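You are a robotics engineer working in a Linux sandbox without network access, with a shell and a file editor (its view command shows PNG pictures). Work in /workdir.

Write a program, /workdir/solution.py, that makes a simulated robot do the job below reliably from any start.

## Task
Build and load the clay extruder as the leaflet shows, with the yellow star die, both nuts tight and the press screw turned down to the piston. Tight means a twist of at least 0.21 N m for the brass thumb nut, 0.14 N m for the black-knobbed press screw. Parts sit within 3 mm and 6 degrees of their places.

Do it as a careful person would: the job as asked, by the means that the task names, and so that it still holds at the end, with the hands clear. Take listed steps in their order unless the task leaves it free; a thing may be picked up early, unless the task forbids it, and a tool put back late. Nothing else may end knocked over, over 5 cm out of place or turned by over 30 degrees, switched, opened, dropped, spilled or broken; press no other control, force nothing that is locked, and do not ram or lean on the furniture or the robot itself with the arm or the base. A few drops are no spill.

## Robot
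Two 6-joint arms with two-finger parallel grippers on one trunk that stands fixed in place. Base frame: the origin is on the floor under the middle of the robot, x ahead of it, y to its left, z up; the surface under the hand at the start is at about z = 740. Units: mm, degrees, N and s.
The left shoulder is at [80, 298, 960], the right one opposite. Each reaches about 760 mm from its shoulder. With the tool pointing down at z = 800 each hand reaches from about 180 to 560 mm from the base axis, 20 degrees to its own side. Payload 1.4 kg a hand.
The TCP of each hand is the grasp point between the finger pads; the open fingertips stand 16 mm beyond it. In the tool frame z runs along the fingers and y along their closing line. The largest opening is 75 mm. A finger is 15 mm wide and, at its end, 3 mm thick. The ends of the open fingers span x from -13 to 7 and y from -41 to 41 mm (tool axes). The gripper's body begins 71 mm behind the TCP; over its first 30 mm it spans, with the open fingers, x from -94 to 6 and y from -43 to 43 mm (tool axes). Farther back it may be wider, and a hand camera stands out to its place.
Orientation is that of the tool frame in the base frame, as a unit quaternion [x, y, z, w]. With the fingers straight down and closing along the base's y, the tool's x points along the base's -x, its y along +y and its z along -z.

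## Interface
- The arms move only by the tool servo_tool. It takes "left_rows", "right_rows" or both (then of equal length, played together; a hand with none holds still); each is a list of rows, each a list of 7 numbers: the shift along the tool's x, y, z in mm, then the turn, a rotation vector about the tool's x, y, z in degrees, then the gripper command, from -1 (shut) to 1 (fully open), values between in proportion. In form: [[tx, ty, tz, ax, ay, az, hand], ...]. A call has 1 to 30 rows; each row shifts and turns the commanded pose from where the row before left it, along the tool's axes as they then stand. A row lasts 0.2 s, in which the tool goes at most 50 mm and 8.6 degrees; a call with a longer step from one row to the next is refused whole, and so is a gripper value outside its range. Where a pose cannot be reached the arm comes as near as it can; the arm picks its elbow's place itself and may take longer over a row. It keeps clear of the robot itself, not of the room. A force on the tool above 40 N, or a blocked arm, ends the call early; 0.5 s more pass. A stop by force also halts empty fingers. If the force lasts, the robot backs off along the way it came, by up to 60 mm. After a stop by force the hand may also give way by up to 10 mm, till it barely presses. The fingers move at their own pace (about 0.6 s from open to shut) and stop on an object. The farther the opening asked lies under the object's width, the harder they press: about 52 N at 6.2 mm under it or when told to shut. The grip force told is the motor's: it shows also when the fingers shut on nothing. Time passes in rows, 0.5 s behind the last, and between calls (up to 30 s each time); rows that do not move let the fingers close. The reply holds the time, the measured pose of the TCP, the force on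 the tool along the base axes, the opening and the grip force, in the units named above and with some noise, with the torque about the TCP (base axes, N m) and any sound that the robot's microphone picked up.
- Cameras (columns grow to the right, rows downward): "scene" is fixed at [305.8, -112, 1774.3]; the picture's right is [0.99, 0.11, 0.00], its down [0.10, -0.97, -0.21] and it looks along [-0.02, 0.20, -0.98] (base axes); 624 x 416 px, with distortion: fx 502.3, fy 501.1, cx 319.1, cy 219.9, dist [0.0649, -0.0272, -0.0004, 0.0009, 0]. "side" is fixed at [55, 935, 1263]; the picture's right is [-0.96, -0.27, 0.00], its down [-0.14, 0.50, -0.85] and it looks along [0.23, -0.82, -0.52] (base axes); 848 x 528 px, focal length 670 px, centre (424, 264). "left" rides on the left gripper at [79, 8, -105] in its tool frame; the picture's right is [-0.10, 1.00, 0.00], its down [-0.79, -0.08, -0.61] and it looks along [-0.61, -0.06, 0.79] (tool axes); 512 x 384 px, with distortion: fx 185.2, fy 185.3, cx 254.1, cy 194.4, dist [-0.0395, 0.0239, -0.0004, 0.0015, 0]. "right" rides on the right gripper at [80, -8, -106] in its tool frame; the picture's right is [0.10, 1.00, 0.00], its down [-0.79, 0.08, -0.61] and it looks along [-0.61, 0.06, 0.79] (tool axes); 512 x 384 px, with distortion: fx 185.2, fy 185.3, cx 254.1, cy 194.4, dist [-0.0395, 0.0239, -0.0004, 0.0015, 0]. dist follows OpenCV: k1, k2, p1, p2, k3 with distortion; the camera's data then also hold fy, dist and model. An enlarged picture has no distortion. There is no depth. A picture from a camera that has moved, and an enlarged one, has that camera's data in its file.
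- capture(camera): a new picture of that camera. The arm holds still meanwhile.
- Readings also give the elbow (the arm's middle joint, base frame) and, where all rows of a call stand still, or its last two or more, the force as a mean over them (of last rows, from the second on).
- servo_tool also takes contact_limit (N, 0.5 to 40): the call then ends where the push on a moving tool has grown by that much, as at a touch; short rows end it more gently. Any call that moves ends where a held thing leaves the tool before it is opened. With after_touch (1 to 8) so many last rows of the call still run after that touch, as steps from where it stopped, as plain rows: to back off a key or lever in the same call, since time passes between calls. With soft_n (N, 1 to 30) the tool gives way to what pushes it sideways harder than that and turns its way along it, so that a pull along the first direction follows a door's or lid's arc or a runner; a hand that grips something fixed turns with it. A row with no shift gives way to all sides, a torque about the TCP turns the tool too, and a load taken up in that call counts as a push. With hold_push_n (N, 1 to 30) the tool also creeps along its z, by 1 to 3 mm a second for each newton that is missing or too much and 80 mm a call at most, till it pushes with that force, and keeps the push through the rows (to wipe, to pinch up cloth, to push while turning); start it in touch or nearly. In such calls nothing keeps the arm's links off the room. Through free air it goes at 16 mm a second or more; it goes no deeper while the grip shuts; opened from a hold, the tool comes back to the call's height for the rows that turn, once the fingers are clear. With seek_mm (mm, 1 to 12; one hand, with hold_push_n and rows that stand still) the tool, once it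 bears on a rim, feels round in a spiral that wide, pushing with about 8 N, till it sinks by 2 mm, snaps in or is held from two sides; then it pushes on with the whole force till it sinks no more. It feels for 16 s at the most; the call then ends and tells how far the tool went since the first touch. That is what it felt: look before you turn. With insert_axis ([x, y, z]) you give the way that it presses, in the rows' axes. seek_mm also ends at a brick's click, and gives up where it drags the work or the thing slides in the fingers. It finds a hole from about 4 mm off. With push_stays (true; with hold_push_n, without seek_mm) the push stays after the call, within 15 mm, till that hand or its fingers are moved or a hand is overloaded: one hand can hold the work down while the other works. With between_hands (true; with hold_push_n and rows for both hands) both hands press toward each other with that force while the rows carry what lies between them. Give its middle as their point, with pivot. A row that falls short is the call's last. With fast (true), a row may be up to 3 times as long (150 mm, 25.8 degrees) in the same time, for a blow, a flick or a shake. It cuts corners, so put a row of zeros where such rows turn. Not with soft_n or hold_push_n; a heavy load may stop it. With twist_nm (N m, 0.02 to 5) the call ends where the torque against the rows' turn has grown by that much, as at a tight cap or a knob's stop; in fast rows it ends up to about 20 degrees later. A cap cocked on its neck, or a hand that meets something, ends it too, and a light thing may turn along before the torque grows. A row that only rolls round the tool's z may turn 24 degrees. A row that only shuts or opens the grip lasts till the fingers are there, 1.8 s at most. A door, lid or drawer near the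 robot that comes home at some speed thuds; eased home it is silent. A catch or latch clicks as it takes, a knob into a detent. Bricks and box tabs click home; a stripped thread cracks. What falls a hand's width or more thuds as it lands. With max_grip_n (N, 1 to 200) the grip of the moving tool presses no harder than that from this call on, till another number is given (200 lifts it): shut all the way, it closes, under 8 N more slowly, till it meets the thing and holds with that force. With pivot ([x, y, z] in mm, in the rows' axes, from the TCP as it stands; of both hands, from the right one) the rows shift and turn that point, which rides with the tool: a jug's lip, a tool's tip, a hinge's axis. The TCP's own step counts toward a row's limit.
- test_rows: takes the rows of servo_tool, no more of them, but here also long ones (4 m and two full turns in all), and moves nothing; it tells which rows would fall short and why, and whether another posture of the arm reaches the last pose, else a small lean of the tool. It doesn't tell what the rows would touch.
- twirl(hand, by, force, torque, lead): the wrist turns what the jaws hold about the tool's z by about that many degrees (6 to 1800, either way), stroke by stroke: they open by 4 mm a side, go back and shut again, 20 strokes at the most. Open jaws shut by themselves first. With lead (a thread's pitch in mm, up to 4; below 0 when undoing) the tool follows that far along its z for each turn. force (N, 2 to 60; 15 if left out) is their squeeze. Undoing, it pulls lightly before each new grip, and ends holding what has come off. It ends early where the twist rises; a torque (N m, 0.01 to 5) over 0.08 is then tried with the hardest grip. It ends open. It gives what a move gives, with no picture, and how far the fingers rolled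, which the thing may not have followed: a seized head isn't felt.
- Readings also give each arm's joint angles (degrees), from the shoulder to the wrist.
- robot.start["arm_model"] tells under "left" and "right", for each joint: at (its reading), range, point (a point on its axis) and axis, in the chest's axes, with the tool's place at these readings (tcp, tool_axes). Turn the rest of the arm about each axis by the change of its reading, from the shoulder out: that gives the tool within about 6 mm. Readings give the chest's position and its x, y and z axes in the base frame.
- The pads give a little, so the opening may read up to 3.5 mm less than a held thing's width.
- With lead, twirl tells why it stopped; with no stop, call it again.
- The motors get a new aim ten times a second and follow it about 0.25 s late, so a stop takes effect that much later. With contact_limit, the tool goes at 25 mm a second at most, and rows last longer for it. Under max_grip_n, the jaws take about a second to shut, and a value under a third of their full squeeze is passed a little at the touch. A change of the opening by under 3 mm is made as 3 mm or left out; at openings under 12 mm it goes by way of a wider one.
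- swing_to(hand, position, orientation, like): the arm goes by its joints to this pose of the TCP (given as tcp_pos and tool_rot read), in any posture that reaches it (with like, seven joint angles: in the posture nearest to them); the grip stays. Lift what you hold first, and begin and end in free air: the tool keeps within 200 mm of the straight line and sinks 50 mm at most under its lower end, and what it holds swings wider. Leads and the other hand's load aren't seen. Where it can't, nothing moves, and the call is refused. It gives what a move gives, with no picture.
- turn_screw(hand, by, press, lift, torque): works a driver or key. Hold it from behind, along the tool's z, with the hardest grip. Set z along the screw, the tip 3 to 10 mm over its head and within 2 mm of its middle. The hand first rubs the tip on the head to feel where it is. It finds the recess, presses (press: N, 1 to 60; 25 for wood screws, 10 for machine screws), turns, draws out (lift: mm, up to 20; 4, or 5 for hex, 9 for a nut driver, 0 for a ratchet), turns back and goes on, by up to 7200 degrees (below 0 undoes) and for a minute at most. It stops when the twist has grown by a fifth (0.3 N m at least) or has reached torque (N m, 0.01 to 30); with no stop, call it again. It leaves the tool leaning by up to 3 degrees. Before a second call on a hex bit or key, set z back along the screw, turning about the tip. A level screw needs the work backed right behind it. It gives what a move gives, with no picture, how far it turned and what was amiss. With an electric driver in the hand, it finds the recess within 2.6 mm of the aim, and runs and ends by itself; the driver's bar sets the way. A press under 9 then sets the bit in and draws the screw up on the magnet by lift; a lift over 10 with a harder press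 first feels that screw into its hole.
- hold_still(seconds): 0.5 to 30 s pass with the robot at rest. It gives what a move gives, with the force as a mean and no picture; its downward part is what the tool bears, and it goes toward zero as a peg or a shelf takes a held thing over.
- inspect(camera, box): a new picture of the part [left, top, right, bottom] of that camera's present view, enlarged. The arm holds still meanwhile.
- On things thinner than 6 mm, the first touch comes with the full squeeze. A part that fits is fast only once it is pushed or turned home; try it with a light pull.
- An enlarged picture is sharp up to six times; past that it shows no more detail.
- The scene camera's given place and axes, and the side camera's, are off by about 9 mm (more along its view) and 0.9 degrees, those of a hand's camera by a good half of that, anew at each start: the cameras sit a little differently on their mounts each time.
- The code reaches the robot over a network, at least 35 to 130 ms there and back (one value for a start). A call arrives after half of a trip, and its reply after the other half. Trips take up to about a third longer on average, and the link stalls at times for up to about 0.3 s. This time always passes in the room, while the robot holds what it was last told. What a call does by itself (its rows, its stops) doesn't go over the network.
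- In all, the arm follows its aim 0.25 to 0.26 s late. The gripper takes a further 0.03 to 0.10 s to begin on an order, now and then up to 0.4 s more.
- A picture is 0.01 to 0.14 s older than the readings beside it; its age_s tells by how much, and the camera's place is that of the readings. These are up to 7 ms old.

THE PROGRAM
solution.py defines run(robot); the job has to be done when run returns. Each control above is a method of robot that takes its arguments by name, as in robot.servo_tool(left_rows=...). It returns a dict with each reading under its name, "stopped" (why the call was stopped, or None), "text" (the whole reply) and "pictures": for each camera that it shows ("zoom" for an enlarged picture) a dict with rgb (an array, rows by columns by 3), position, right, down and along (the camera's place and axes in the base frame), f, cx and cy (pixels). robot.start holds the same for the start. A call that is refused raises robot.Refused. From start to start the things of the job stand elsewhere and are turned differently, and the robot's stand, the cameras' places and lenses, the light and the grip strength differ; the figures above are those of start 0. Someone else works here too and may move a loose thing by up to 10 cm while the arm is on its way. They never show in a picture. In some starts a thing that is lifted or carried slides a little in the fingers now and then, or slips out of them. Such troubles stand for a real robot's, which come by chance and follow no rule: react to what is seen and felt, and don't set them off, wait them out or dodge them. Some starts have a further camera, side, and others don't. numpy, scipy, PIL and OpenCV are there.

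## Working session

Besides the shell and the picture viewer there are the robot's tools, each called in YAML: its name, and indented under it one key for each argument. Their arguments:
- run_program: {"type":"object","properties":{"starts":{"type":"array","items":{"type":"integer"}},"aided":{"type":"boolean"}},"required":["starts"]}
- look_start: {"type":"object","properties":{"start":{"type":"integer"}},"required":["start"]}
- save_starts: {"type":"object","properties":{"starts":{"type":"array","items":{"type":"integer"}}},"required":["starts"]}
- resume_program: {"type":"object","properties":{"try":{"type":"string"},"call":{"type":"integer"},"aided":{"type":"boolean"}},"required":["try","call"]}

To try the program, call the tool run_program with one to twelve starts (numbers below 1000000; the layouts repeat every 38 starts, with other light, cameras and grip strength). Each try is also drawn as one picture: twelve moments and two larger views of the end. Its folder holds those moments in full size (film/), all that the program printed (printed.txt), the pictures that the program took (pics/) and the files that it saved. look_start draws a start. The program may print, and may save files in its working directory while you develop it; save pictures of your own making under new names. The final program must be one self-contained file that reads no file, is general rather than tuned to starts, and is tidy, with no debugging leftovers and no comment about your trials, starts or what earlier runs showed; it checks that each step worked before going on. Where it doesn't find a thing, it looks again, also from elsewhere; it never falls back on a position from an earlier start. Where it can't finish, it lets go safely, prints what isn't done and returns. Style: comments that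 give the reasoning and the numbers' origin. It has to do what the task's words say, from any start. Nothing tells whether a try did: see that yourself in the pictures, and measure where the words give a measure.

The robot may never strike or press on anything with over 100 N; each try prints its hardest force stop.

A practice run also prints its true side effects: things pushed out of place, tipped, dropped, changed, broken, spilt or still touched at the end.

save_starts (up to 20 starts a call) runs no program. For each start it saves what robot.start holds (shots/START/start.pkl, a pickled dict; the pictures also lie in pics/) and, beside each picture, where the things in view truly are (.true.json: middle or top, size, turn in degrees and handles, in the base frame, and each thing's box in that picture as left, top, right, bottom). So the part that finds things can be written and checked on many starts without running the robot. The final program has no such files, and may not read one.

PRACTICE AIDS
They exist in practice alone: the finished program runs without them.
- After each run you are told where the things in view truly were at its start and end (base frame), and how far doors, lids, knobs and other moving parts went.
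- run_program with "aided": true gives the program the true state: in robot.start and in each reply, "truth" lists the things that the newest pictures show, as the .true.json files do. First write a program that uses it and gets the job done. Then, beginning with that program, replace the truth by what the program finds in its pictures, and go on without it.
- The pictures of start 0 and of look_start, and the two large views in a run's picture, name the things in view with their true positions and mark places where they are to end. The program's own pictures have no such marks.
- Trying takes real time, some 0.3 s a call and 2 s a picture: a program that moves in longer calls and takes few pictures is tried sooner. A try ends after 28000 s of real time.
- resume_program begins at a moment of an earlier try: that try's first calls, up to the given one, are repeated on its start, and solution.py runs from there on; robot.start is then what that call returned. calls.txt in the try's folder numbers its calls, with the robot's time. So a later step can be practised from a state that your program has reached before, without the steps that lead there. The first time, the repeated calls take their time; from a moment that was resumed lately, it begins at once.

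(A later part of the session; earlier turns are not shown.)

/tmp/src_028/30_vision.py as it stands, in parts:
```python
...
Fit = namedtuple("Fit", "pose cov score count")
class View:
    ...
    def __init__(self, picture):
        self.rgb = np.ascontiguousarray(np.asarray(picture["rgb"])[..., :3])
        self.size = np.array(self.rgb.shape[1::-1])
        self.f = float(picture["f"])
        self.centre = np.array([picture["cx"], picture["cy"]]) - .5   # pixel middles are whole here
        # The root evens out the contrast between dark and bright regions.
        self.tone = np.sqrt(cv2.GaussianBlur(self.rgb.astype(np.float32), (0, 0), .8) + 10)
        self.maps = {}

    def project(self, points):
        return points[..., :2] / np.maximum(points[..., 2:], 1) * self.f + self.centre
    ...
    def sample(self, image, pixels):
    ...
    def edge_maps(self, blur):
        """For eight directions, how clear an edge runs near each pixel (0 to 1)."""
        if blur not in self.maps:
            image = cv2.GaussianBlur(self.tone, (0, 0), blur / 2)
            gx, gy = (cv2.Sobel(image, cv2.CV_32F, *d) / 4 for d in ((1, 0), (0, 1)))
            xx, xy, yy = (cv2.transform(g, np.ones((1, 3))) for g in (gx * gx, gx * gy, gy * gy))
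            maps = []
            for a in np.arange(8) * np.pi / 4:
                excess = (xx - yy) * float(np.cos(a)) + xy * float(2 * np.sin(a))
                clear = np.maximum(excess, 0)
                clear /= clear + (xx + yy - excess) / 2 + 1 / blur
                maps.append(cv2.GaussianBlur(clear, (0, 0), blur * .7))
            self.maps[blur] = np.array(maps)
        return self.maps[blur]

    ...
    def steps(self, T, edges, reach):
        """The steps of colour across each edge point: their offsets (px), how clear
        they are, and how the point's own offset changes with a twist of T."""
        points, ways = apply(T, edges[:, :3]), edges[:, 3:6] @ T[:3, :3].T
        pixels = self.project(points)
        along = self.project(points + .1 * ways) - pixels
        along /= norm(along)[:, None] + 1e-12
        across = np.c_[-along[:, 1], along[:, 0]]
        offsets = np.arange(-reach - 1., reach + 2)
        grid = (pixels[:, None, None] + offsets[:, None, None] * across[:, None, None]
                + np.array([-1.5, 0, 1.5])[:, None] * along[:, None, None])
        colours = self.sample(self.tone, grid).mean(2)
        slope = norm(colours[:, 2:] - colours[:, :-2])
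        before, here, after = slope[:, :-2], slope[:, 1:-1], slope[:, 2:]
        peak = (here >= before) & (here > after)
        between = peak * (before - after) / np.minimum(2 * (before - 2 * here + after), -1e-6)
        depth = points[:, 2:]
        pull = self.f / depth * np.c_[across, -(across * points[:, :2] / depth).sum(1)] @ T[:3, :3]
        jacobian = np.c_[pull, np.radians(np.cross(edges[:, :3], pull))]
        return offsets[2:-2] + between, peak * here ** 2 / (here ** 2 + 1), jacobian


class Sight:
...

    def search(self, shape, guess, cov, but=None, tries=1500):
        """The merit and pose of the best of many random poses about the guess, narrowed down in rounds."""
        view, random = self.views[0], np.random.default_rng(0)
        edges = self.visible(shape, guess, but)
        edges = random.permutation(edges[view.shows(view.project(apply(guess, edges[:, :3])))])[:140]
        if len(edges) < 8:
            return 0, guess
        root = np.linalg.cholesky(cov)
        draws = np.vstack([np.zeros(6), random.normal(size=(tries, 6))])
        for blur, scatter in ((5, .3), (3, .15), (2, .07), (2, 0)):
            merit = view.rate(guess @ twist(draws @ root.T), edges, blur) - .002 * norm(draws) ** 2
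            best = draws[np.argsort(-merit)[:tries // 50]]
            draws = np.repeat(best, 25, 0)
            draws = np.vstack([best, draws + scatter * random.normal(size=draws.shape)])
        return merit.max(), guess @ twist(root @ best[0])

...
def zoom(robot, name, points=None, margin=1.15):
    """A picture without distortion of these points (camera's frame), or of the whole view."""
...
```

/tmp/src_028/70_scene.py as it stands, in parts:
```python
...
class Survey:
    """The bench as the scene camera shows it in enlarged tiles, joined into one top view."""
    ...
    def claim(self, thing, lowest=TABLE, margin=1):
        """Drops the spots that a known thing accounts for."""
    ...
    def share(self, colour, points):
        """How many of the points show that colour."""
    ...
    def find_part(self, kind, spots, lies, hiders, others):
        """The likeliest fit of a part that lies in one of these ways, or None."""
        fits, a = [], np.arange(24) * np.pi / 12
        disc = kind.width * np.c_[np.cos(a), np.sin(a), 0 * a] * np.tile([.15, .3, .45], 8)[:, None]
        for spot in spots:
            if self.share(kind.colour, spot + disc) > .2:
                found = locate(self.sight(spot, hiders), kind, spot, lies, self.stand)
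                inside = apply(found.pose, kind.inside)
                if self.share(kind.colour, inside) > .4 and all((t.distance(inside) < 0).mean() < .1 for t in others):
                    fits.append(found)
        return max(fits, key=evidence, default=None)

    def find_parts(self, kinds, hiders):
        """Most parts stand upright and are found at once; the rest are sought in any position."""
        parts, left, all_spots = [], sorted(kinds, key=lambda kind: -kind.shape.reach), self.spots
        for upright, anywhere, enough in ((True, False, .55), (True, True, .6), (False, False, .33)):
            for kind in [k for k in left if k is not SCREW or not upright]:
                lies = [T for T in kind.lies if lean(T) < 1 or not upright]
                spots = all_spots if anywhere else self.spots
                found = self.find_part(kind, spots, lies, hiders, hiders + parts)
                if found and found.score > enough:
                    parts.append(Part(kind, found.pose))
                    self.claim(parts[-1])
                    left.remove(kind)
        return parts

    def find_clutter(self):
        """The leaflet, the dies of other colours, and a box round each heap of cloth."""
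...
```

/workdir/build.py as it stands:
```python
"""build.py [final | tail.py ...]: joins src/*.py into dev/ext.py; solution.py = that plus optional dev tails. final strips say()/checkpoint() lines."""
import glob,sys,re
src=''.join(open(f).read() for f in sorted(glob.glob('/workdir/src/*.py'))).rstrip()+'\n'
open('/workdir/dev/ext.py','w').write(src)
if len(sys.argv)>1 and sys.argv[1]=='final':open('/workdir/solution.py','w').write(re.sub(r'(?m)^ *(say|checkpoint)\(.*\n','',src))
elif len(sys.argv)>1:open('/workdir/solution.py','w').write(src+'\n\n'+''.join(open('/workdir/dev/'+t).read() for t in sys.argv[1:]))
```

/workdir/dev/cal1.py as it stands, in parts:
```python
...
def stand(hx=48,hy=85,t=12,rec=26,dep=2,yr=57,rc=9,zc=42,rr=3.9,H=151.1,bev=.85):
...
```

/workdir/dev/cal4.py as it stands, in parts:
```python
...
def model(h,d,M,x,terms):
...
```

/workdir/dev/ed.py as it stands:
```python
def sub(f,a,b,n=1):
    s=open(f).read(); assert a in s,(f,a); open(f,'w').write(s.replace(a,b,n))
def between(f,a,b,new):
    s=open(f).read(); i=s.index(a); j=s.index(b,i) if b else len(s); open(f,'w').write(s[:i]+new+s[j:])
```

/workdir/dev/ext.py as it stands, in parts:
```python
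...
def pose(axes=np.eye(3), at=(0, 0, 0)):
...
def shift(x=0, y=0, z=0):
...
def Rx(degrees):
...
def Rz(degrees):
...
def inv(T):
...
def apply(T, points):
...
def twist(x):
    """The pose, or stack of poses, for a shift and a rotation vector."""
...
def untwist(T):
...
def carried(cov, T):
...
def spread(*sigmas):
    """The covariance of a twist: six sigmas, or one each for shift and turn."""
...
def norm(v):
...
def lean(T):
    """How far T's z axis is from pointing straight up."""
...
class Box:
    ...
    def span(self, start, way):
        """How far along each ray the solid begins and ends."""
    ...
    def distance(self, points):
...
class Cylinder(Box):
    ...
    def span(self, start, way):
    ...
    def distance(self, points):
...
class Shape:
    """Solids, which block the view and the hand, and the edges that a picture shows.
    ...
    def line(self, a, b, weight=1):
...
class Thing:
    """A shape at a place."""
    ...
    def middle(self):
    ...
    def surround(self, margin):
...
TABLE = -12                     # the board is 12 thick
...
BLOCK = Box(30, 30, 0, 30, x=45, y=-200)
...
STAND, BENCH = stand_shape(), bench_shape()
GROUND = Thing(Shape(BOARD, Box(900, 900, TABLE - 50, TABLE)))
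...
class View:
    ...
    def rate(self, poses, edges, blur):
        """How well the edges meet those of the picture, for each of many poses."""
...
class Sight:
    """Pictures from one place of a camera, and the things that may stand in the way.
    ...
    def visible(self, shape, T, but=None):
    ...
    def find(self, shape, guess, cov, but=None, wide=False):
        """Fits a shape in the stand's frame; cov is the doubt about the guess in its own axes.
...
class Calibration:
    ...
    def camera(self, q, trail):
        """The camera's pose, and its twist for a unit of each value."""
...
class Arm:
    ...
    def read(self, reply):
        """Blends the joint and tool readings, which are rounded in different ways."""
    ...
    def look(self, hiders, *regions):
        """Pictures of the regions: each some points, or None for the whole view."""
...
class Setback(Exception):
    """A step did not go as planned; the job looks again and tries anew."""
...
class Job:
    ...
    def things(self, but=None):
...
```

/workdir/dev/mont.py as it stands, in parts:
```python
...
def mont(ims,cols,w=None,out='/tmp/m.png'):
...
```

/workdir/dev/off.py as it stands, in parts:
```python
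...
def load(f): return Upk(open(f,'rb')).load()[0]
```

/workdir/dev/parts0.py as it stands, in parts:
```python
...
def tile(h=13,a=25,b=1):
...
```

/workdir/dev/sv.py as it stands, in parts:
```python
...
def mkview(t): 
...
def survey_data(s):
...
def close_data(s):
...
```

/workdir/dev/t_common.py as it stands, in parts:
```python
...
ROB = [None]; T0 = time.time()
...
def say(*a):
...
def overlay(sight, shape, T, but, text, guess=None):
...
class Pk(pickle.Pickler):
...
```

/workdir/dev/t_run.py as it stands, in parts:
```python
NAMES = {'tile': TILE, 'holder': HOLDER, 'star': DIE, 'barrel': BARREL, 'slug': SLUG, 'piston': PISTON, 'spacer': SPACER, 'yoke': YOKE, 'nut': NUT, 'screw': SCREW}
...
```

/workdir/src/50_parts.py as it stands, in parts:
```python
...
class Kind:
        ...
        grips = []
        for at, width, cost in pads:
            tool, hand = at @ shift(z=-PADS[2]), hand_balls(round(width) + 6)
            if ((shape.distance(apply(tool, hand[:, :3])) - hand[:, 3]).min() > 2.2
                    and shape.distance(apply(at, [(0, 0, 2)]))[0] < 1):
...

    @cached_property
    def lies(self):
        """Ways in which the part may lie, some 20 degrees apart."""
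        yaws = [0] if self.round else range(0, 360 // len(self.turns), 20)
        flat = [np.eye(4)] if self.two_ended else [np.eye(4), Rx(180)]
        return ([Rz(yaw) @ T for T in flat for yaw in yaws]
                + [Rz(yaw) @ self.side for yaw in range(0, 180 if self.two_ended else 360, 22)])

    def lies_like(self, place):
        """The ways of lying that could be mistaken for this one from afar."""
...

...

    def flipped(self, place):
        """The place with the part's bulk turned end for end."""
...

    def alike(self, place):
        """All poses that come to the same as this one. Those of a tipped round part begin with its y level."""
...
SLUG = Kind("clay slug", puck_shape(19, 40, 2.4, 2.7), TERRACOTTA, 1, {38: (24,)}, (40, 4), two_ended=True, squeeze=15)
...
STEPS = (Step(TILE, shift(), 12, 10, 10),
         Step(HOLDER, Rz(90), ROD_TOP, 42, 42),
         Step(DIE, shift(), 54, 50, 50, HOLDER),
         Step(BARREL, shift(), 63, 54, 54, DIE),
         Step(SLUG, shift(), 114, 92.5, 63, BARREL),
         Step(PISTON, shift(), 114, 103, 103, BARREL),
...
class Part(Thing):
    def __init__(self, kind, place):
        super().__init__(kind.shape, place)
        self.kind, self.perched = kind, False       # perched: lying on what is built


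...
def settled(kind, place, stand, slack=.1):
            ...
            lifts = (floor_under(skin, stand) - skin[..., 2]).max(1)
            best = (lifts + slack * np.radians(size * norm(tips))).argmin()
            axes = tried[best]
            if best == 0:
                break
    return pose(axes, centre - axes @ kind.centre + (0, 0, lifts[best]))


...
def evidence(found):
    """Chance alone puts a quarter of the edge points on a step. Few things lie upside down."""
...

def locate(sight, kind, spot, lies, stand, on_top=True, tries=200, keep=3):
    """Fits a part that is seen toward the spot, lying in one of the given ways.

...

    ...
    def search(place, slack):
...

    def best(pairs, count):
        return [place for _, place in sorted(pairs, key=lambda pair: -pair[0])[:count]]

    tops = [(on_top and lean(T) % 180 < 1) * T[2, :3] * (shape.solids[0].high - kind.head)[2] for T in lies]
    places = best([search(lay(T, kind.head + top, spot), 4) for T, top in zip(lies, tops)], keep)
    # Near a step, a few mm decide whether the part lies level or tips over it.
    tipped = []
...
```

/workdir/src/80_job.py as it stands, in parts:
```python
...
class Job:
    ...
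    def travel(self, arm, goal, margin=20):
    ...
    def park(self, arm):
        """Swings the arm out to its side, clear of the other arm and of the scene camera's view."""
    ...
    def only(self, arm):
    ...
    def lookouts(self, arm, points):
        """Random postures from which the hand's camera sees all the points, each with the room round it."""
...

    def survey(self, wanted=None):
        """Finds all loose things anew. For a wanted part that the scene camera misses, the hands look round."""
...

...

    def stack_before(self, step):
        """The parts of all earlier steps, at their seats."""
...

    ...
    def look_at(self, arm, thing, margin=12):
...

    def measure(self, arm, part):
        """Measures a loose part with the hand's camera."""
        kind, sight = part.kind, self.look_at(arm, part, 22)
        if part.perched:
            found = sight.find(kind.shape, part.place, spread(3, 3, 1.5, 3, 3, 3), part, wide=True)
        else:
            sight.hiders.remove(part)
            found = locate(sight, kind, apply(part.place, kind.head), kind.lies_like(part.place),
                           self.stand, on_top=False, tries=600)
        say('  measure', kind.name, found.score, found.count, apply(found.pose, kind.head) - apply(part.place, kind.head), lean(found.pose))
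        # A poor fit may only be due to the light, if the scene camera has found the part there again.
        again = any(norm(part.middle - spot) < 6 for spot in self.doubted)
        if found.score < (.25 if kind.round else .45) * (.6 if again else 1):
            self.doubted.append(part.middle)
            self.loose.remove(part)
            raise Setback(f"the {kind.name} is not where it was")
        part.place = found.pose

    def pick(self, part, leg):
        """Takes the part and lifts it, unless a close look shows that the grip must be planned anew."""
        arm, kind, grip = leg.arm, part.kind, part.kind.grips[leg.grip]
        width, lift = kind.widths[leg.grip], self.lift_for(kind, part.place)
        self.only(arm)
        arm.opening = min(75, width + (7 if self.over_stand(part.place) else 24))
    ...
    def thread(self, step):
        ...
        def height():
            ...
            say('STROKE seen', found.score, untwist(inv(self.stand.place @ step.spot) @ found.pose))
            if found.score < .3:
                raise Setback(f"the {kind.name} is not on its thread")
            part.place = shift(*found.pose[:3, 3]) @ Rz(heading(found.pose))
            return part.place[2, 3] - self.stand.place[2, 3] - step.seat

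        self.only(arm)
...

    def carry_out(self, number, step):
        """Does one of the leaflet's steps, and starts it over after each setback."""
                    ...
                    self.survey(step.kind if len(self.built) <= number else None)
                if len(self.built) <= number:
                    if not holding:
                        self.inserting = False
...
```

```bash
cd /workdir && python3 - <<'E'
exec(open('/workdir/dev/ed.py').read())
f='src/50_parts.py'
s=open(f).read().rstrip('\n')+'''


class Relief:
    """The height of the highest known thing over each square of the bench. Nothing stays on a rod's tip."""

    LOW, STEP = np.array([-300, -600]), 2

    def __init__(self, things):
        cells = np.indices((330, 600)).reshape(2, -1).T
        sky = np.c_[self.LOW + self.STEP * cells, np.full(len(cells), 500)]
        heights = np.full(len(cells), TABLE, np.float32)
        for thing in (GROUND, *things):
            near = np.flatnonzero(norm((sky - thing.middle)[:, :2]) < thing.shape.reach)
            start, way = apply(inv(thing.place), sky[near]), 1e-9 - thing.place[2:3, :3]
            for solid in thing.shape.solids:
                a, b = solid.span(start, way)
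                for hole in thing.shape.holes:
                    c, d = hole.span(start, way)
                    a = np.where((c < a + .1) & (d > a), d, a)
                hit = (a < b - .1) & (solid.high[0] - solid.low[0] > 9)
                heights[near[hit]] = np.maximum(heights[near[hit]], 500 - a[hit])
        self.heights = cv2.erode(heights.reshape(330, 600), np.ones((3, 3)))    # a part may lean against a side

    def under(self, points):
        cells = np.clip(np.round((points[..., :2] - self.LOW) / self.STEP).astype(int), 0, (329, 599))
        return self.heights[cells[..., 0], cells[..., 1]]

    def drop(self, kind, axes, spots):
        """The poses of a part that is lowered over each spot, without turning, till it touches."""
        skin = (kind.shape.skin[::len(kind.shape.skin) // 70] - kind.head) @ axes.T
        places = np.tile(pose(axes, -axes @ kind.head), (len(spots), 1, 1))
        places[:, :2, 3] += spots[:, :2]
        places[:, 2, 3] += (self.under(spots[:, None] + skin) - skin[:, 2]).max(1)
        return places


def rummage(sight, kind, spots, relief):
    """Fits a part that may lie over any of the spots, at any slant and on top of anything. The best fits come first."""
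    shape, view, to_camera, random = kind.shape, sight.views[0], inv(sight.camera), np.random.default_rng(0)
    bare = Sight([view], sight.camera, sight.doubt, [])
    blur = int(np.clip(2.5 * view.f / apply(to_camera, spots.mean(0))[2], 3, 10))     # about 2.5 mm
    slanted = [twist((0, 0, 0, *random.normal(size=3) * 15)) @ T for T in kind.lies * (12 if kind.round else 40)]
    starts = []
    for T in kind.lies + slanted + [pose(R) for R in Rotation.random(200, 0).as_matrix()]:
        places = relief.drop(kind, T[:3, :3], spots)
        edges = random.permutation(bare.visible(shape, to_camera @ places[len(spots) // 2]))[:60]
        if len(edges) > 8:
            merit = view.rate(to_camera @ places, edges, blur)
            starts.append((merit.max(), places[merit.argmax()]))

    def doubt(place, along, tilt):
        cov = carried(spread(along, along, 1, tilt, tilt, tilt), inv(place) @ shift(*apply(place, kind.head)))
        if kind.round:
            cov[5], cov[:, 5], cov[5, 5] = 0, 0, kind.spin ** 2
        return cov

    found = [sight.search(shape, to_camera @ place, doubt(place, 2.5, 6), tries=300) for place in best(starts, 40)]
    fits = []
    for place in sight.camera @ best(found, 8):
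        for along, tilt in ((2, 5), (1, 2)):
            place = relief.drop(kind, place[:3, :3], apply(place, [kind.head]))[0]
            fit = sight.find(shape, place, doubt(place, along, tilt), wide=along > 1)
            place = fit.pose
        fits.append(fit)
    return sorted(fits, key=evidence, reverse=True)
'''
open(f,'w').write(s)
sub(f,'''    def best(pairs, count):
        return [place for _, place in sorted(pairs, key=lambda pair: -pair[0])[:count]]

''','')
sub(f,'''def locate(sight,''','''def best(pairs, count):
    """The poses of highest merit among pairs of merit and pose."""
    return [place for _, place in sorted(pairs, key=lambda pair: -pair[0])[:count]]


def locate(sight,''')
sub(f,"        best = (lifts + slack","        least = (lifts + slack")
sub(f,"axes = tried[best]\n            if best == 0:","axes = tried[least]\n            if least == 0:")
sub(f,"lifts[best]","lifts[least]")
E
python3 build.py t_common.py t_run.py
cat > dev/trm.py <<'E'
"""rummage on close-ups: trm.py kind starts"""
exec(open('/workdir/dev/sv.py').read())
want=sys.argv[1]; ims=[]
G=np.array([(x,y,0) for x in range(-18,19,3) for y in range(-18,19,3)])
for s in map(int,sys.argv[2:]) if sys.argv[2:] else (1,3,6,7,10,11,13,14,15,16,18,19):
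    d=survey_data(s); out=[]; parts=[Part(next(k for k in NAMES.values() if k.name==n),P) for n,P in pickle.load(open(f'/tmp/found{s}.pkl','rb'))[0]]
    for name,mid,sight in close_data(s):
        if want!='all' and want not in name: continue
        k=next(k for k in NAMES.values() if k.name==name); st=Thing(STAND)
        kk,c,tr=min([x for x in d['parts'] if x[0] is k],key=lambda x:norm(x[1]-mid))
        p0=min([p for p in parts if p.kind is k],key=lambda p:norm(p.middle-c)); oth=[st,Thing(Shape(BLOCK))]+[p for p in parts if p is not p0]; sight.hiders+= oth+[GROUND]
        g=locate(sight,k,apply(p0.place,k.head),k.lies_like(p0.place),st,False,tries=600); t=time.process_time()
        f=rummage(sight,k,apply(p0.place,k.head)+G,Relief(oth))[0]; t=time.process_time()-t
        e=Part(k,f.pose).middle-c
        if want!='all' or norm(e)>2.5 or abs(f.score-g.score)>.05:
            out.append(f"{k.name.split()[-1]} {g.score:.2f}>{f.score:.2f} e{(Part(k,g.pose).middle-c).round(1)}>{e.round(1)} tilt {lean(g.pose):.0f}>{lean(f.pose):.0f}/{tr['tilt']} {t:.1f}s")
            fn=f'/tmp/cl{len(ims)}.png'; cv2.imwrite(fn,overlay(sight,k.shape,f.pose,None,f'{s} {f.score:.2f}')); ims.append(fn)
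    print(s,' | '.join(out),flush=True)
os.system('python3 /workdir/dev/mont.py 6 260 '+' '.join(ims))
E
python3 dev/trm.py piston
```

```text
1 piston 0.50>0.50 e[0.1 1.1 0. ]>[-0.   1.1  0.1] tilt 0>0/0 2.0s
3 piston 0.46>0.46 e[-0.1  0.8  0.2]>[-0.1  0.8  0.2] tilt 0>0/0 1.9s
6 piston 0.51>0.51 e[-0.8  2.1 -0.1]>[-0.7  2.1 -0.2] tilt 0>0/0 1.9s
7 piston 0.47>0.47 e[1.2 0.5 0.1]>[1.  0.5 0.3] tilt 0>1/0 1.9s
10 piston 0.34>0.34 e[ 2.3  1.4 -0.4]>[ 2.1  1.4 -0.2] tilt 26>153/28 2.0s
11 piston 0.42>0.42 e[ 0.9 -1.1  0.3]>[ 0.8 -1.   0.4] tilt 0>0/0 1.8s
13 piston 0.49>0.49 e[-1.6 -1.6 -0.8]>[-1.7 -1.5 -0.4] tilt 24>25/27 1.9s
14 piston 0.50>0.51 e[2.8 0.6 0.6]>[2.4 0.6 0.9] tilt 1>1/0 1.9s
15 piston 0.45>0.46 e[ 0.4  0.6 -0.1]>[0.4 0.7 0.1] tilt 0>1/0 2.0s
16 piston 0.26>0.28 e[-1.   2.5 -0.3]>[-1.4  2.2  0.3] tilt 28>151/31 1.9s
18 piston 0.63>0.63 e[ 0.9 -1.   0. ]>[ 0.9 -1.   0. ] tilt 0>1/0 1.8s
19 piston 0.55>0.55 e[0.1 0.9 0.1]>[0.  0.9 0.2] tilt 1>1/0 1.9s
```

```bash
cd /workdir && sed -i 's/or abs(f.score-g.score)>.05:/or abs(f.score-g.score)>.05 or abs(min(lean(f.pose),180-lean(f.pose) if k.two_ended else 999)-min(tr["tilt"],180-tr["tilt"]))>2.5:/' dev/trm.py && time python3 dev/trm.py all | cut -c1-420
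```

```text
1 screw 0.44>0.45 e[-0.7  1.  -0.5]>[-1.7  1.2 -0. ] tilt 73>71/74 2.3s
3 spacer 0.68>0.74 e[-0.4  0.4  0.1]>[24.7  1.  -1.4] tilt 1>32/0 1.6s
6 
7 screw 0.45>0.56 e[-4.3 -1.   0.1]>[1. 0. 0.] tilt 75>74/74 2.3s
10 screw 0.52>0.35 e[-0.6 -1.2  0.6]>[ 13.6 -22.3  24.7] tilt 74>140/74 2.3s
11 
13 spacer 0.64>0.78 e[0.9 0.5 0.1]>[25.1 -0.  -1.8] tilt 0>32/0 1.6s
14 screw 0.56>0.56 e[ 2.5 -3.   0.5]>[ 1.6 -3.3  1. ] tilt 74>74/74 2.3s | piston 0.50>0.51 e[2.8 0.6 0.6]>[2.4 0.6 0.9] tilt 1>1/0 1.9s
15 screw 0.44>0.46 e[ 0.7  0.6 -0.3]>[0.4 0.3 0.5] tilt 75>71/74 2.4s | nut 0.51>0.57 e[-0.3 -0.   0.3]>[4.9 0.4 0.2] tilt 90>91/90 1.9s | spacer 0.62>0.74 e[ 0.2  0.7 -0.1]>[23.6  1.  -1.8] tilt 0>31/0 1.6s
16 piston 0.26>0.28 e[-1.   2.5 -0.3]>[-1.4  2.2  0.3] tilt 28>151/31 1.8s
18 spacer 0.70>0.76 e[0.2 0.8 0.6]>[22.8  4.2 -0.5] tilt 0>30/0 1.6s
19 nut 0.72>0.74 e[-0.  -0.8  0.6]>[-0.2 -0.6  0.9] tilt 1>3/0 1.9s | spacer 0.66>0.74 e[-0.8 -0.5  0. ]>[23.1 -1.7 -1.5] tilt 1>31/0 1.7s
real	5m47.379s
user	5m55.929s
sys	0m4.175s
```

```bash
cd /workdir && python3 - <<'E'
exec(open('/workdir/dev/ed.py').read())
f='src/50_parts.py'
sub(f,'''        return places


def rummage''','''        return places

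    def bears(self, kind, place):
        """Whether the part would stay so, since no tip of 10 degrees lets it sink by much."""
        tips = [Rz(yaw) @ Rx(10) @ Rz(-yaw) @ place for yaw in range(0, 360, 45)]
        heights = [apply(self.drop(kind, T[:3, :3], apply(place, [kind.head]))[0], kind.centre)[2] for T in (place, *tips)]
        return min(heights) > heights[0] - 1.5


def rummage''')
sub(f,'''        fits.append(fit)
    return sorted''','''        # An unsteady pose is less likely, but the part may lean on a rod.
        fits.append(fit._replace(pose=kind.flipped(place) if kind.two_ended and lean(place) > 90 else place,
                                 score=fit.score * (1 if relief.bears(kind, place) else .8)))
    return sorted''')
sub(f,'''def best(pairs, count):''','''def grid(low, high, step):
    """Points on a level grid, at the height of low."""
    return np.array([(x, y, low[2]) for x, y in product(*(np.arange(low[i], high[i], step) for i in (0, 1)))])


def best(pairs, count):''')
f='src/70_scene.py'
sub(f,'''                inside = apply(found.pose, kind.inside)
                if self.share(kind.colour, inside) > .4 and all((t.distance(inside) < 0).mean() < .1 for t in others):
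                    fits.append(found)
        return max(fits, key=evidence, default=None)
''','''                inside = apply(found.pose, kind.inside)
                if self.share(kind.colour, inside) > .4 and all((t.distance(inside) < 0).mean() < .1 for t in others):
                    fits.append(found)
        return max(fits, key=evidence, default=None)

    def find_perched(self, kind, sight, base, relief):
        """The fits of a part that has landed on the base, or leans on it."""
        corners = base.surround(25)
        spots = grid(corners.min(0), corners.max(0), 4.5)
        spots[:, 2] = relief.under(spots) + 10
        spots = spots[[self.share(kind.colour, spot + kind.disc) > .3 for spot in spots]]
        fits = rummage(sight, kind, spots, relief) if len(spots) else []
        return [found for found in fits if self.share(kind.colour, apply(found.pose, kind.inside)) > .4]
''')
sub(f,'''        fits, a = [], np.arange(24) * np.pi / 12
        disc = kind.width * np.c_[np.cos(a), np.sin(a), 0 * a] * np.tile([.15, .3, .45], 8)[:, None]
''','''        fits = []
''')
sub(f,"spot + disc) > .2","spot + kind.disc) > .2")
f='src/50_parts.py'
sub(f,'''    def flipped(self, place):''','''    @cached_property
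    def disc(self):
        """Level offsets from the part's middle that stay on the part."""
        a = np.arange(24) * np.pi / 12
        return self.width * np.c_[np.cos(a), np.sin(a), 0 * a] * np.tile([.15, .3, .45], 8)[:, None]

    def flipped(self, place):''')
E
python3 build.py t_common.py t_run.py
cat > dev/tper.py <<'E'
"""perched search on a saved survey: tper.py RUN_START sv_N ck_N kind"""
exec(open('/workdir/dev/sv.py').read())
d=f'/workdir/runs/{sys.argv[1]}/'; sv=pickle.load(open(d+f'sv_{sys.argv[2]}.pkl','rb')); job=load(d+f'ck_{sys.argv[3]}.pkl')
S=Survey([mkview(v) for v in sv['views']],sv['camera'],job.stand); ims=[]
for name in sys.argv[4:]:
    k=NAMES[name]; things=[t for t in job.things() if getattr(t,'kind',None) is not k or t in job.built]; t=time.process_time()
    sight=S.sight(np.array([0,0,50.]),things)
    fits=S.find_perched(k,sight,job.stand,Relief(things))
    print(name,f'{time.process_time()-t:.0f}s',[(round(float(f.score),2),round(f.count),apply(f.pose,k.head).round(),round(lean(f.pose))) for f in fits[:3]])
    if fits: fn=f'/tmp/cl{len(ims)}.png'; cv2.imwrite(fn,overlay(sight,k.shape,fits[0].pose,None,f'{name} {fits[0].score:.2f}')); ims.append(fn)
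os.system('python3 /workdir/dev/mont.py 3 500 '+' '.join(ims))
E
python3 dev/tper.py 028_start3 173 142 star barrel piston spacer slug nut screw yoke
```

```text
star 2s [(0.65, 89, array([-8., -0., 59.]), 12), (0.65, 89, array([-8., -0., 60.]), 11), (0.65, 89, array([-8., -0., 59.]), 12)]
barrel 8s [(0.53, 190, array([10., 47., 86.]), 77), (0.53, 190, array([10., 47., 85.]), 77), (0.48, 188, array([  3., -37.,  85.]), 100)]
piston 0s []
spacer 5s [(0.57, 101, array([23., 35., 65.]), 84), (0.57, 100, array([23., 35., 65.]), 84), (0.56, 101, array([23., 35., 65.]), 84)]
slug 0s []
nut 3s [(0.7, 112, array([ 1., 68., 68.]), 96), (0.7, 111, array([17., 68., 68.]), 96), (0.7, 111, array([ 1., 68., 68.]), 96)]
screw 0s []
yoke 8s [(0.53, 118, array([39., 46., 80.]), 80), (0.54, 115, array([38., 49., 76.]), 80), (0.34, 124, array([34., 33., 80.]), 81)]
```

View /tmp/m.png

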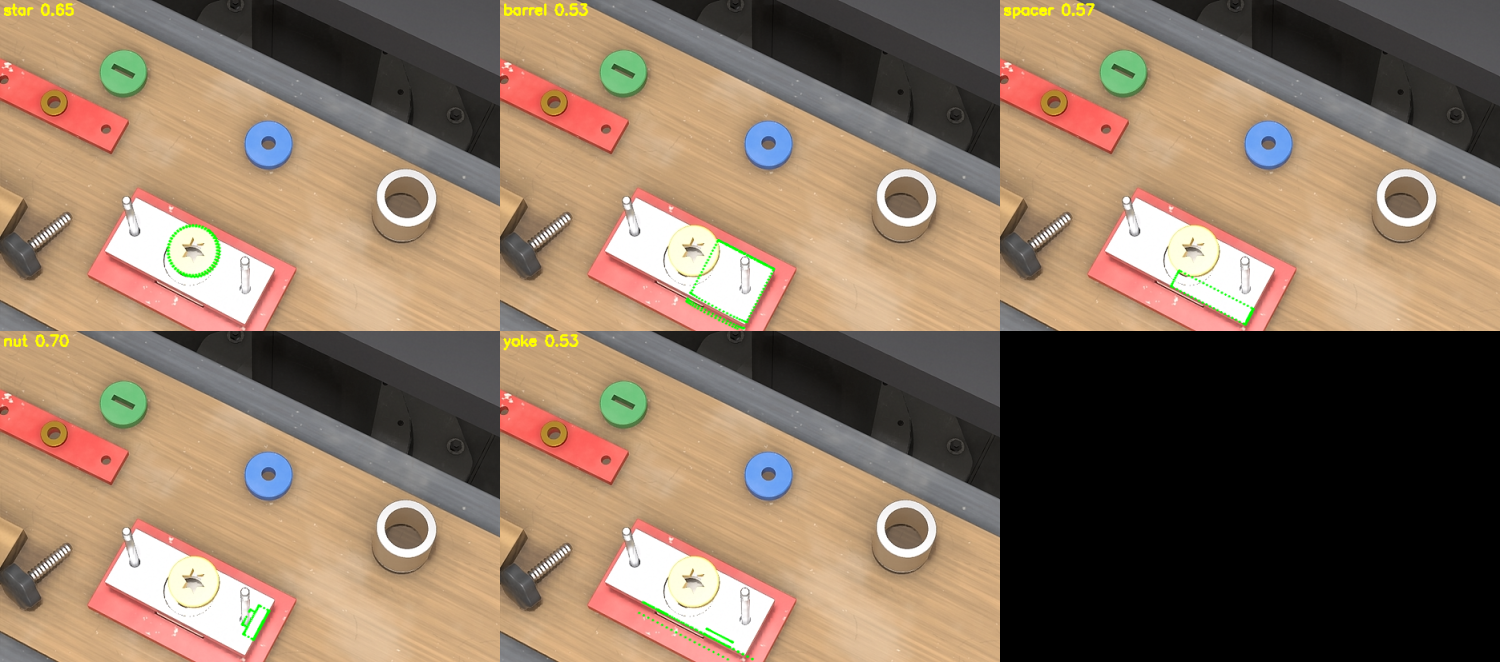

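```bash
cd /workdir && python3 - <<'E'
exec(open('/workdir/dev/ed.py').read())
f='src/30_vision.py'
sub(f,'''        self.maps = {}

''','''        self.maps, self.unexplained = {}, np.ones(self.rgb.shape[:2], np.float32)

''')
sub(f,"maps.append(cv2.GaussianBlur(clear, (0, 0), blur * .7))","maps.append(cv2.GaussianBlur(clear * self.unexplained, (0, 0), blur * .7))")
sub(f,'''        return offsets[2:-2] + between, peak * here ** 2 / (here ** 2 + 1), jacobian''',
'''        counts = peak * self.sample(self.unexplained, grid[:, 2:-2, 1])[..., 0]
        return offsets[2:-2] + between, counts * here ** 2 / (here ** 2 + 1), jacobian''')
sub(f,'''    def search(self, shape, guess''','''    def discount(self):
        """Blanks out the edges of the known things, which a free search would else take for the part's."""
        for thing, view in product(self.hiders, self.views):
            T = inv(self.camera) @ thing.place
            for edge in self.visible(thing.shape, T, thing):
                ends = apply(T, edge[:3] + np.outer((-2.5, 2.5), edge[3:6]))
                pixels = np.round(view.project(ends)).astype(int)
                cv2.line(view.unexplained, *map(tuple, pixels), 0, int(2 + 2 * view.f / ends[0, 2]))
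            view.maps = {}

    def search(self, shape, guess''')
f='src/50_parts.py'
sub(f,'''    bare = Sight([view]''','''    sight.discount()
    bare = Sight([view]''')
E
python3 build.py t_common.py t_run.py; sed -i 's/sight=S.sight(np.array(\[0,0,50.\]),things)/sight=S.sight(np.array([0,0,50.]),things); sight.views[0].unexplained[:]=1/' dev/tper.py
python3 dev/tper.py 028_start3 173 142 star barrel piston spacer slug nut screw yoke
```

```text
star 2s [(0.33, 89, array([-7., -0., 60.]), 12), (0.33, 89, array([-7., -0., 61.]), 4), (0.31, 88, array([-8., -0., 60.]), 12)]
barrel 8s [(0.36, 178, array([ 9., 51., 81.]), 100), (0.35, 179, array([ 9., 51., 81.]), 100), (0.35, 178, array([ 9., 51., 82.]), 100)]
piston 0s []
spacer 5s [(0.69, 56, array([65., 38., 15.]), 80), (0.43, 93, array([28., 39., 60.]), 85), (0.42, 94, array([28., 39., 58.]), 85)]
slug 0s []
nut 3s [(0.34, 121, array([22., 67., 68.]), 84), (0.34, 121, array([22., 67., 68.]), 84), (0.34, 120, array([22., 67., 68.]), 84)]
screw 0s []
yoke 8s [(0.37, 54, array([51., 76., 29.]), 97), (0.27, 156, array([18., 88., 71.]), 81), (0.2, 96, array([42., 44., 37.]), 81)]
```

View /tmp/m.png

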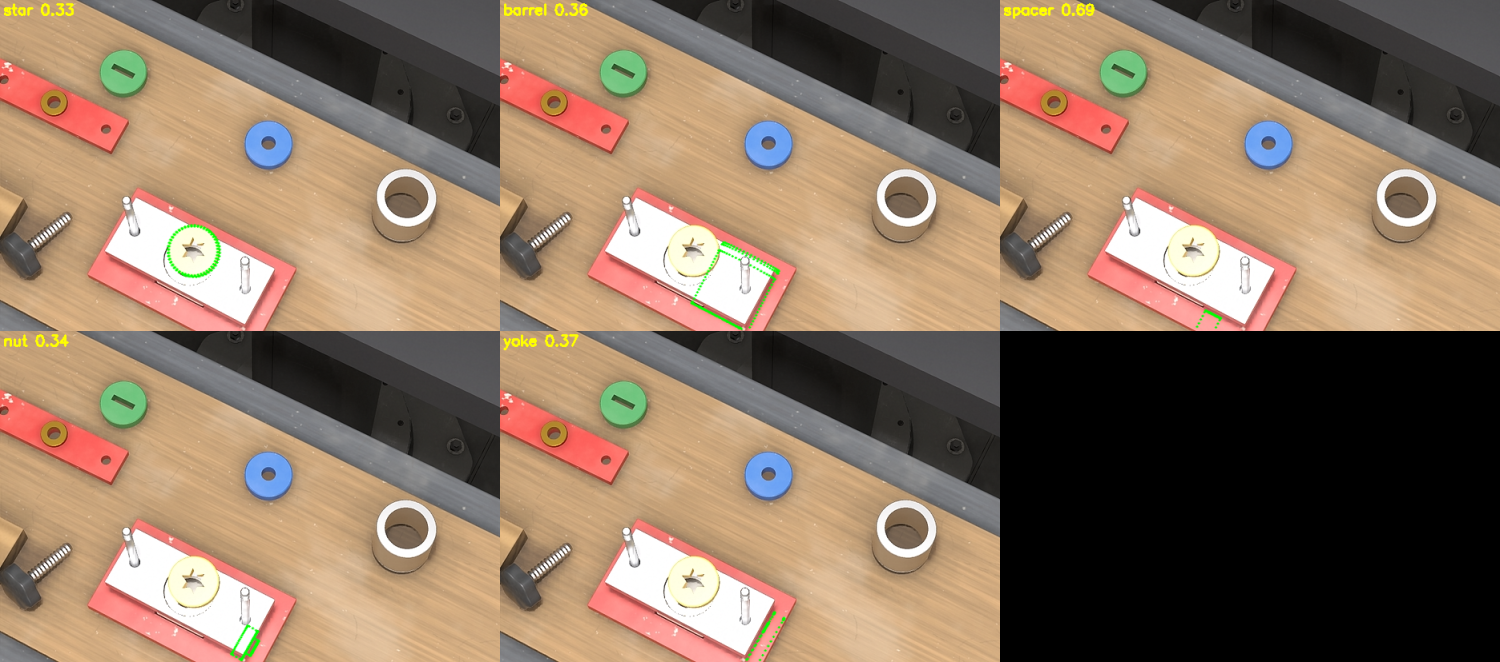

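```bash
cd /workdir && python3 - <<'E'
exec(open('/workdir/dev/ed.py').read())
f='src/30_vision.py'
sub(f,"self.maps, self.unexplained = {}, np.ones(self.rgb.shape[:2], np.float32)","self.maps = {}")
sub(f,"clear * self.unexplained","clear")
sub(f,'''        counts = peak * self.sample(self.unexplained, grid[:, 2:-2, 1])[..., 0]
        return offsets[2:-2] + between, counts * here''','''        return offsets[2:-2] + between, peak * here''')
between(f,"    def discount(self):","    def search(self, shape, guess",'''    def rate(self, shape, places, blur):
        """How well the shape fits at each of many places (stand's frame), seen with a blur in mm."""
        view, poses = self.views[0], inv(self.camera) @ places
        edges = np.random.default_rng(0).permutation(self.visible(shape, poses[0]))[:70]
        if len(edges) < 8:
            return np.full(len(places), .1)
        return view.rate(poses, edges, int(np.clip(blur * view.f / poses[0, 2, 3], 2, 10)))

''')
f='src/50_parts.py'
between(f,"def rummage(",None,'''def rummage(sights, kind, spots, relief):
    """Fits a part that may lie over any of the spots, at any slant and on top of anything; best fit first.

    In one picture so free a search may take other things' edges for the part's. Pictures
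    from several sides agree only on the part itself.
    """
    shape, random = kind.shape, np.random.default_rng(0)
    bare = [Sight(sight.views, sight.camera, sight.doubt, []) for sight in sights]
    spots = spots[np.argsort(norm(spots - spots.mean(0)))]

    def likeliest(sights, places, blur):
        merit = sum(sight.rate(shape, places, blur) for sight in sights)
        return merit.max(), places[merit.argmax()]

    def rested(place):
        return relief.drop(kind, place[:3, :3], apply(place, [kind.head]))[0]

    def doubt(place, along, tilt):
        cov = carried(spread(along, along, .7, tilt, tilt, tilt), inv(place) @ shift(*apply(place, kind.head)))
        if kind.round:
            cov[5], cov[:, 5], cov[5, 5] = 0, 0, kind.spin ** 2
        return cov

    slanted = [twist((0, 0, 0, *random.normal(size=3) * 15)) @ T for T in kind.lies * (12 if kind.round else 40)]
    ways = [T[:3, :3] for T in kind.lies + slanted] + list(Rotation.random(200, 0).as_matrix())
    found = [likeliest(bare, relief.drop(kind, axes, spots), 2.5) for axes in ways]
    for count, along, tilt, blur in ((60, 2, 5, 2), (40, 1.5, 3.5, 1.3), (20, 1, 2, .8), (10, .5, 1, .5)):
        draws = np.vstack([np.zeros(6), random.normal(size=(400, 6))])
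        found = [likeliest(sights, T @ twist(draws @ np.linalg.cholesky(doubt(T, along, tilt)).T), blur)
                 for T in (rested(T) if blur > 1 else T for T in best(found, count))]
    fits = []
    for place in best(found, 6):
        seen = [sight.find(shape, place, doubt(place, 1, 2)) for sight in sights]
        count = sum(fit.count for fit in seen)
        score = sum(fit.score * fit.count for fit in seen) / max(count, 1)
        place = seen[0].pose if len(seen) == 1 else place
        # An unsteady pose is less likely, but the part may lean on a rod.
        fits.append(Fit(kind.flipped(place) if kind.two_ended and lean(place) > 90 else place, seen[0].cov,
                        score * (1 if relief.bears(kind, place) else .8), count / len(seen)))
    return sorted(fits, key=evidence, reverse=True)
''')
f='src/70_scene.py'
between(f,"    def find_perched(","    def find_parts(",'')
f='src/80_job.py'
between(f,"    def survey(self, wanted=None):","    def stack_before(",'''    def missing(self):
        """The kinds of the parts that are neither built in nor known to lie about."""
        kinds = [step.kind for step in STEPS]
        for part in (*self.built[1:], *self.loose):
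            kinds.remove(part.kind)
        return kinds

    def doubts(self, spot):
        """How often a close look has missed a part at that spot."""
        return sum(norm((spot - other)[:2]) < 12 for other in self.doubted)

    def survey(self, wanted=None):
        """Finds all loose things anew. For a wanted part that the scene camera misses, the hands look round."""
        for arm in self.arms:
            self.park(arm)
        tiles = [Shape(Box(120, 110, TABLE, 40, x, y)).corners for y in range(-400, 401, 200) for x in (-120, 100)]
        survey = Survey([zoom(self.robot, "scene"), *map(self.scene_view, tiles)], self.scene_camera, self.stand)
        self.clutter = survey.find_clutter()
        self.loose = [part for part in self.loose if part.perched]
        self.add_parts(survey)
        for base in (self.stand, self.fixtures[0]):
            if wanted in self.missing():
                self.seek_on(base, wanted, survey)
        for x, y in product((-90, 130), (0, 200, -200, 400, -400)):
            if wanted is None or any(part.kind is wanted for part in self.loose):
                return
            self.look_round(self.arms[y < 0], x, y)

    def scene_view(self, points):
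        return zoom(self.robot, "scene", apply(inv(self.scene_camera), points), 1)

    def view_from(self, arm, eye, region):
        """Brings the hand's camera as near to the eye point as it gets with the region in view, if at all."""
        postures = [q for q, room_left in self.lookouts(arm, region) if room_left > 40]
        if postures:
            self.only(arm)
            self.travel(arm, min(postures, key=lambda q: norm(arm.model.camera(q, 0)[0][:3, 3] - eye)))
        return bool(postures)

    def look_round(self, arm, x, y):
        """Seeks the missing parts about a spot, with a hand's camera from straight above."""
        region = Shape(Box(100, 100, TABLE, 0, x, y)).corners
        if self.view_from(arm, (x, y, 300), region):
            quarters = [(region + corner * (1, 1, 0) + (0, 0, 20)) / 2 for corner in region[region[:, 2] == 0]]
            sight = arm.look([], None, *quarters)
            self.add_parts(Survey(sight.views, sight.camera, self.stand))

    def seek_on(self, base, kind, survey):
        """Seeks a part that may have landed on the base or against it, from above and from both sides."""
        things, region, relief = self.things(), base.surround(25), Relief(self.things())
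        spots = grid(region.min(0), region.max(0), 4.5)
        spots[:, 2] = relief.under(spots) + 10
        spots = spots[[survey.share(kind.colour, spot + kind.disc) > .3 for spot in spots]]
        if len(spots) == 0:
            return
        region = Shape(Box(*np.ptp(spots, axis=0)[:2] / 2 + 30, 0, spots[:, 2].max() + 30,
                           *(spots.min(0) + spots.max(0))[:2] / 2)).corners
        sights = [Sight([self.scene_view(region)], self.scene_camera, spread(.7, .02), things)]
        for arm, side in zip(self.arms, (1, -1)):
            if self.view_from(arm, base.middle * (1, 1, 0) + (-140, 150 * side, 340), region):
                sights.append(arm.look([GROUND, *things], region))
        fits = rummage(sights, kind, spots, relief)
        say('SEEK', kind.name, len(spots), len(sights), [(round(float(f.score), 2), round(f.count), apply(f.pose, kind.head).round(), round(lean(f.pose))) for f in fits[:4]], dump(locals()))
        for found in fits:
            part = Part(kind, found.pose, perched=True)
            if (found.score > .33 and self.doubts(part.middle) < 2
                    and survey.share(kind.colour, apply(part.place, kind.inside)) > .4):
                self.loose.append(part)
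                return

    def add_parts(self, survey):
        for thing in self.things():
            survey.claim(thing, 20 if thing is self.stand else TABLE)
        # What has twice proved to be no part is passed over.
        survey.spots = [spot for spot in survey.spots if self.doubts(spot) < 2]
        self.loose += survey.find_parts(self.missing(), [self.fixtures[0], *self.built, *self.loose])
        say('SURVEY', [(p.kind.name, p.place[:3, 3].round(), round(lean(p.place))) for p in self.loose], len(self.clutter))

''')
between(f,"    def measure(self, arm, part):","    def pick(self",'''    def measure(self, arm, part):
        """Measures a loose part with the hand's camera."""
        kind, sight, head = part.kind, self.look_at(arm, part, 22), apply(part.place, part.kind.head)
        sight.hiders.remove(part)
        if part.perched:
            found = sight.find(kind.shape, part.place, spread(3, 3, 1.5, 3, 3, 3), wide=True)
        else:
            found = locate(sight, kind, head, kind.lies_like(part.place), self.stand, on_top=False, tries=600)
        say('  measure', kind.name, found.score, found.count, apply(found.pose, kind.head) - head, lean(found.pose))
        # A poor fit may only be due to the light, if the part has been found there again.
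        enough = (.25 if kind.round else .45) * (.6 if self.doubts(part.middle) else 1)
        if found.score < enough + .25:
            askew = rummage([sight], kind, grid(head - 18, head + 19, 3), Relief(self.things(part)))[0]
            say('  askew', askew.score, askew.count, apply(askew.pose, kind.head) - head, lean(askew.pose))
            if askew.score > max(found.score + .06, enough + .15) and evidence(askew) > evidence(found):
                found = askew
        if found.score < enough:
            self.doubted.append(part.middle)
            self.loose.remove(part)
            raise Setback(f"the {kind.name} is not where it was")
        part.place = found.pose

''')
sub(f,'''                if len(self.built) <= number:
                    if not holding:''','''                    self.adopt(step)
                if len(self.built) <= number:
                    if not holding:''')
sub(f,'''    def carry_out(self''','''    def adopt(self, step):
        """Counts a part as built in that was found at its seat after a setback."""
        seat = self.stand.place @ step.spot @ shift(z=step.seat)
        for part in self.loose:
            off = min(norm(untwist(inv(seat) @ T) / (2.5, 2.5, 2.5, 3, 3, 9 if part.kind.round else 3))
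                      for T in part.kind.alike(part.place))
            if part.kind is step.kind and off < 1.3 and not step.kind.pitch:
                self.loose.remove(part)
                self.built.append(Part(step.kind, seat))

    def carry_out(self''')
f='src/50_parts.py'
sub(f,'''    def __init__(self, kind, place):
        super().__init__(kind.shape, place)
        self.kind, self.perched = kind, False ''','''    def __init__(self, kind, place, perched=False):
        super().__init__(kind.shape, place)
        self.kind, self.perched = kind, perched ''')
E
cat >> dev/t_common.py <<'E'

def dump(L):
    """saves the sights of a seek, with the truth, for offline tests"""
    job = L['self']; ss = [dict(views=[(cv2.imencode('.png', v.rgb)[1], v.f, v.centre) for v in s.views], camera=s.camera, doubt=s.doubt, hiders=s.hiders) for s in L['sights']]
    with open(f'seek_{ROB[0].n}.pkl', 'wb') as f: Pk(f).dump((dict(job=job, sights=ss, spots=L['spots'], kind=L['kind'], fits=[tuple(f) for f in L['fits']], truth=ROB[0].truth), ROB[0].n, None))
    return ''
E
python3 build.py t_common.py t_run.py; sed -i 's/f=rummage(sight,k/f=rummage([sight],k/' dev/trm.py; time python3 dev/trm.py all 3 7 10 15 16 | cut -c1-420
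```

```text
3 
7 screw 0.45>0.57 e[-4.3 -1.   0.1]>[ 0.  -0.1  0.9] tilt 75>74/74 2.0s
10 tile 0.64>0.65 e[-0.6  0.4  0.8]>[-1.2  1.2  2.3] tilt 1>2/0 2.2s
15 screw 0.44>0.43 e[ 0.7  0.6 -0.3]>[-0.4 -0.2  2.3] tilt 75>70/74 2.1s | nut 0.51>0.56 e[-0.3 -0.   0.3]>[ 5.3  0.5 -0.3] tilt 90>91/90 1.8s | tile 0.70>0.70 e[-0.4  0.7  0.8]>[-0.6  1.3  2.1] tilt 0>1/0 2.2s
16 die 0.71>0.71 e[-0.3 -0.   1.1]>[-1.   0.5  2.6] tilt 0>0/0 1.3s | tile 0.66>0.66 e[-0.2  0.4  1.2]>[-1.7  0.5  3.6] tilt 1>1/0 2.0s | piston 0.26>0.28 e[-1.   2.5 -0.3]>[-1.4  2.1  0.3] tilt 28>30/31 1.4s
real	2m3.750s
user	2m8.344s
sys	0m1.233s
```

```bash
cd /workdir && python3 - <<'E'
exec(open('/workdir/dev/ed.py').read())
f='src/80_job.py'
between(f,"    def adopt(self","    def carry_out(self",'')
sub(f,'''                    self.adopt(step)
''','')
sub(f,'''                self.loose.append(part)
                return

    def add_parts''','''                # A slug that has fallen into the barrel is where it belongs, and can't be taken out.
                home = kind is SLUG and self.built[-1].distance(part.middle[None]) < -5
                (self.built if home else self.loose).append(part)
                return

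    def add_parts''')
sub(f,"if wanted is None or any(part.kind is wanted for part in self.loose):","if wanted not in self.missing() or any(part.kind is wanted for part in self.loose):")
f='src/50_parts.py'
sub(f,'''        seen = [sight.find(shape, place, doubt(place, 1, 2)) for sight in sights]
        count = sum(fit.count for fit in seen)
        score = sum(fit.score * fit.count for fit in seen) / max(count, 1)
        place = seen[0].pose if len(seen) == 1 else place
''','''        if len(sights) == 1:    # one picture tells the distance poorly
            place = sights[0].find(shape, rested(place), doubt(place, 2, 2), wide=True).pose
        seen = [sight.find(shape, place, doubt(place, 1, 2)) for sight in sights]
        count = sum(fit.count for fit in seen)
        score = sum(fit.score * fit.count for fit in seen) / max(count, 1)
''')
E
python3 build.py t_common.py t_run.py; time python3 dev/trm.py all 10 16 | cut -c1-420
```

```text
10 
16 piston 0.26>0.28 e[-1.   2.5 -0.3]>[-1.5  2.1  0.5] tilt 28>30/31 1.7s
real	0m58.759s
user	1m0.583s
sys	0m0.707s
```

```bash
cd /workdir && python3 - <<'E'
exec(open('/workdir/dev/ed.py').read())
f='src/80_job.py'
sub(f,'''            if found.score < .3:
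                raise Setback(f"the {kind.name} is not on its thread")''','''            if found.score < .3:
                if self.doubts(part.middle):    # missed twice: it has come off
                    self.built.pop()
                self.doubted.append(part.middle)
                raise Setback(f"the {kind.name} is not on its thread")''')
E
python3 build.py t_common.py t_run.py; cp -r src /tmp/src_029; df -h /workdir | tail -1; du -sh runs
```

```text
/dev/vda        252G  6.2G   75G   8% /
4.6G	runs
```

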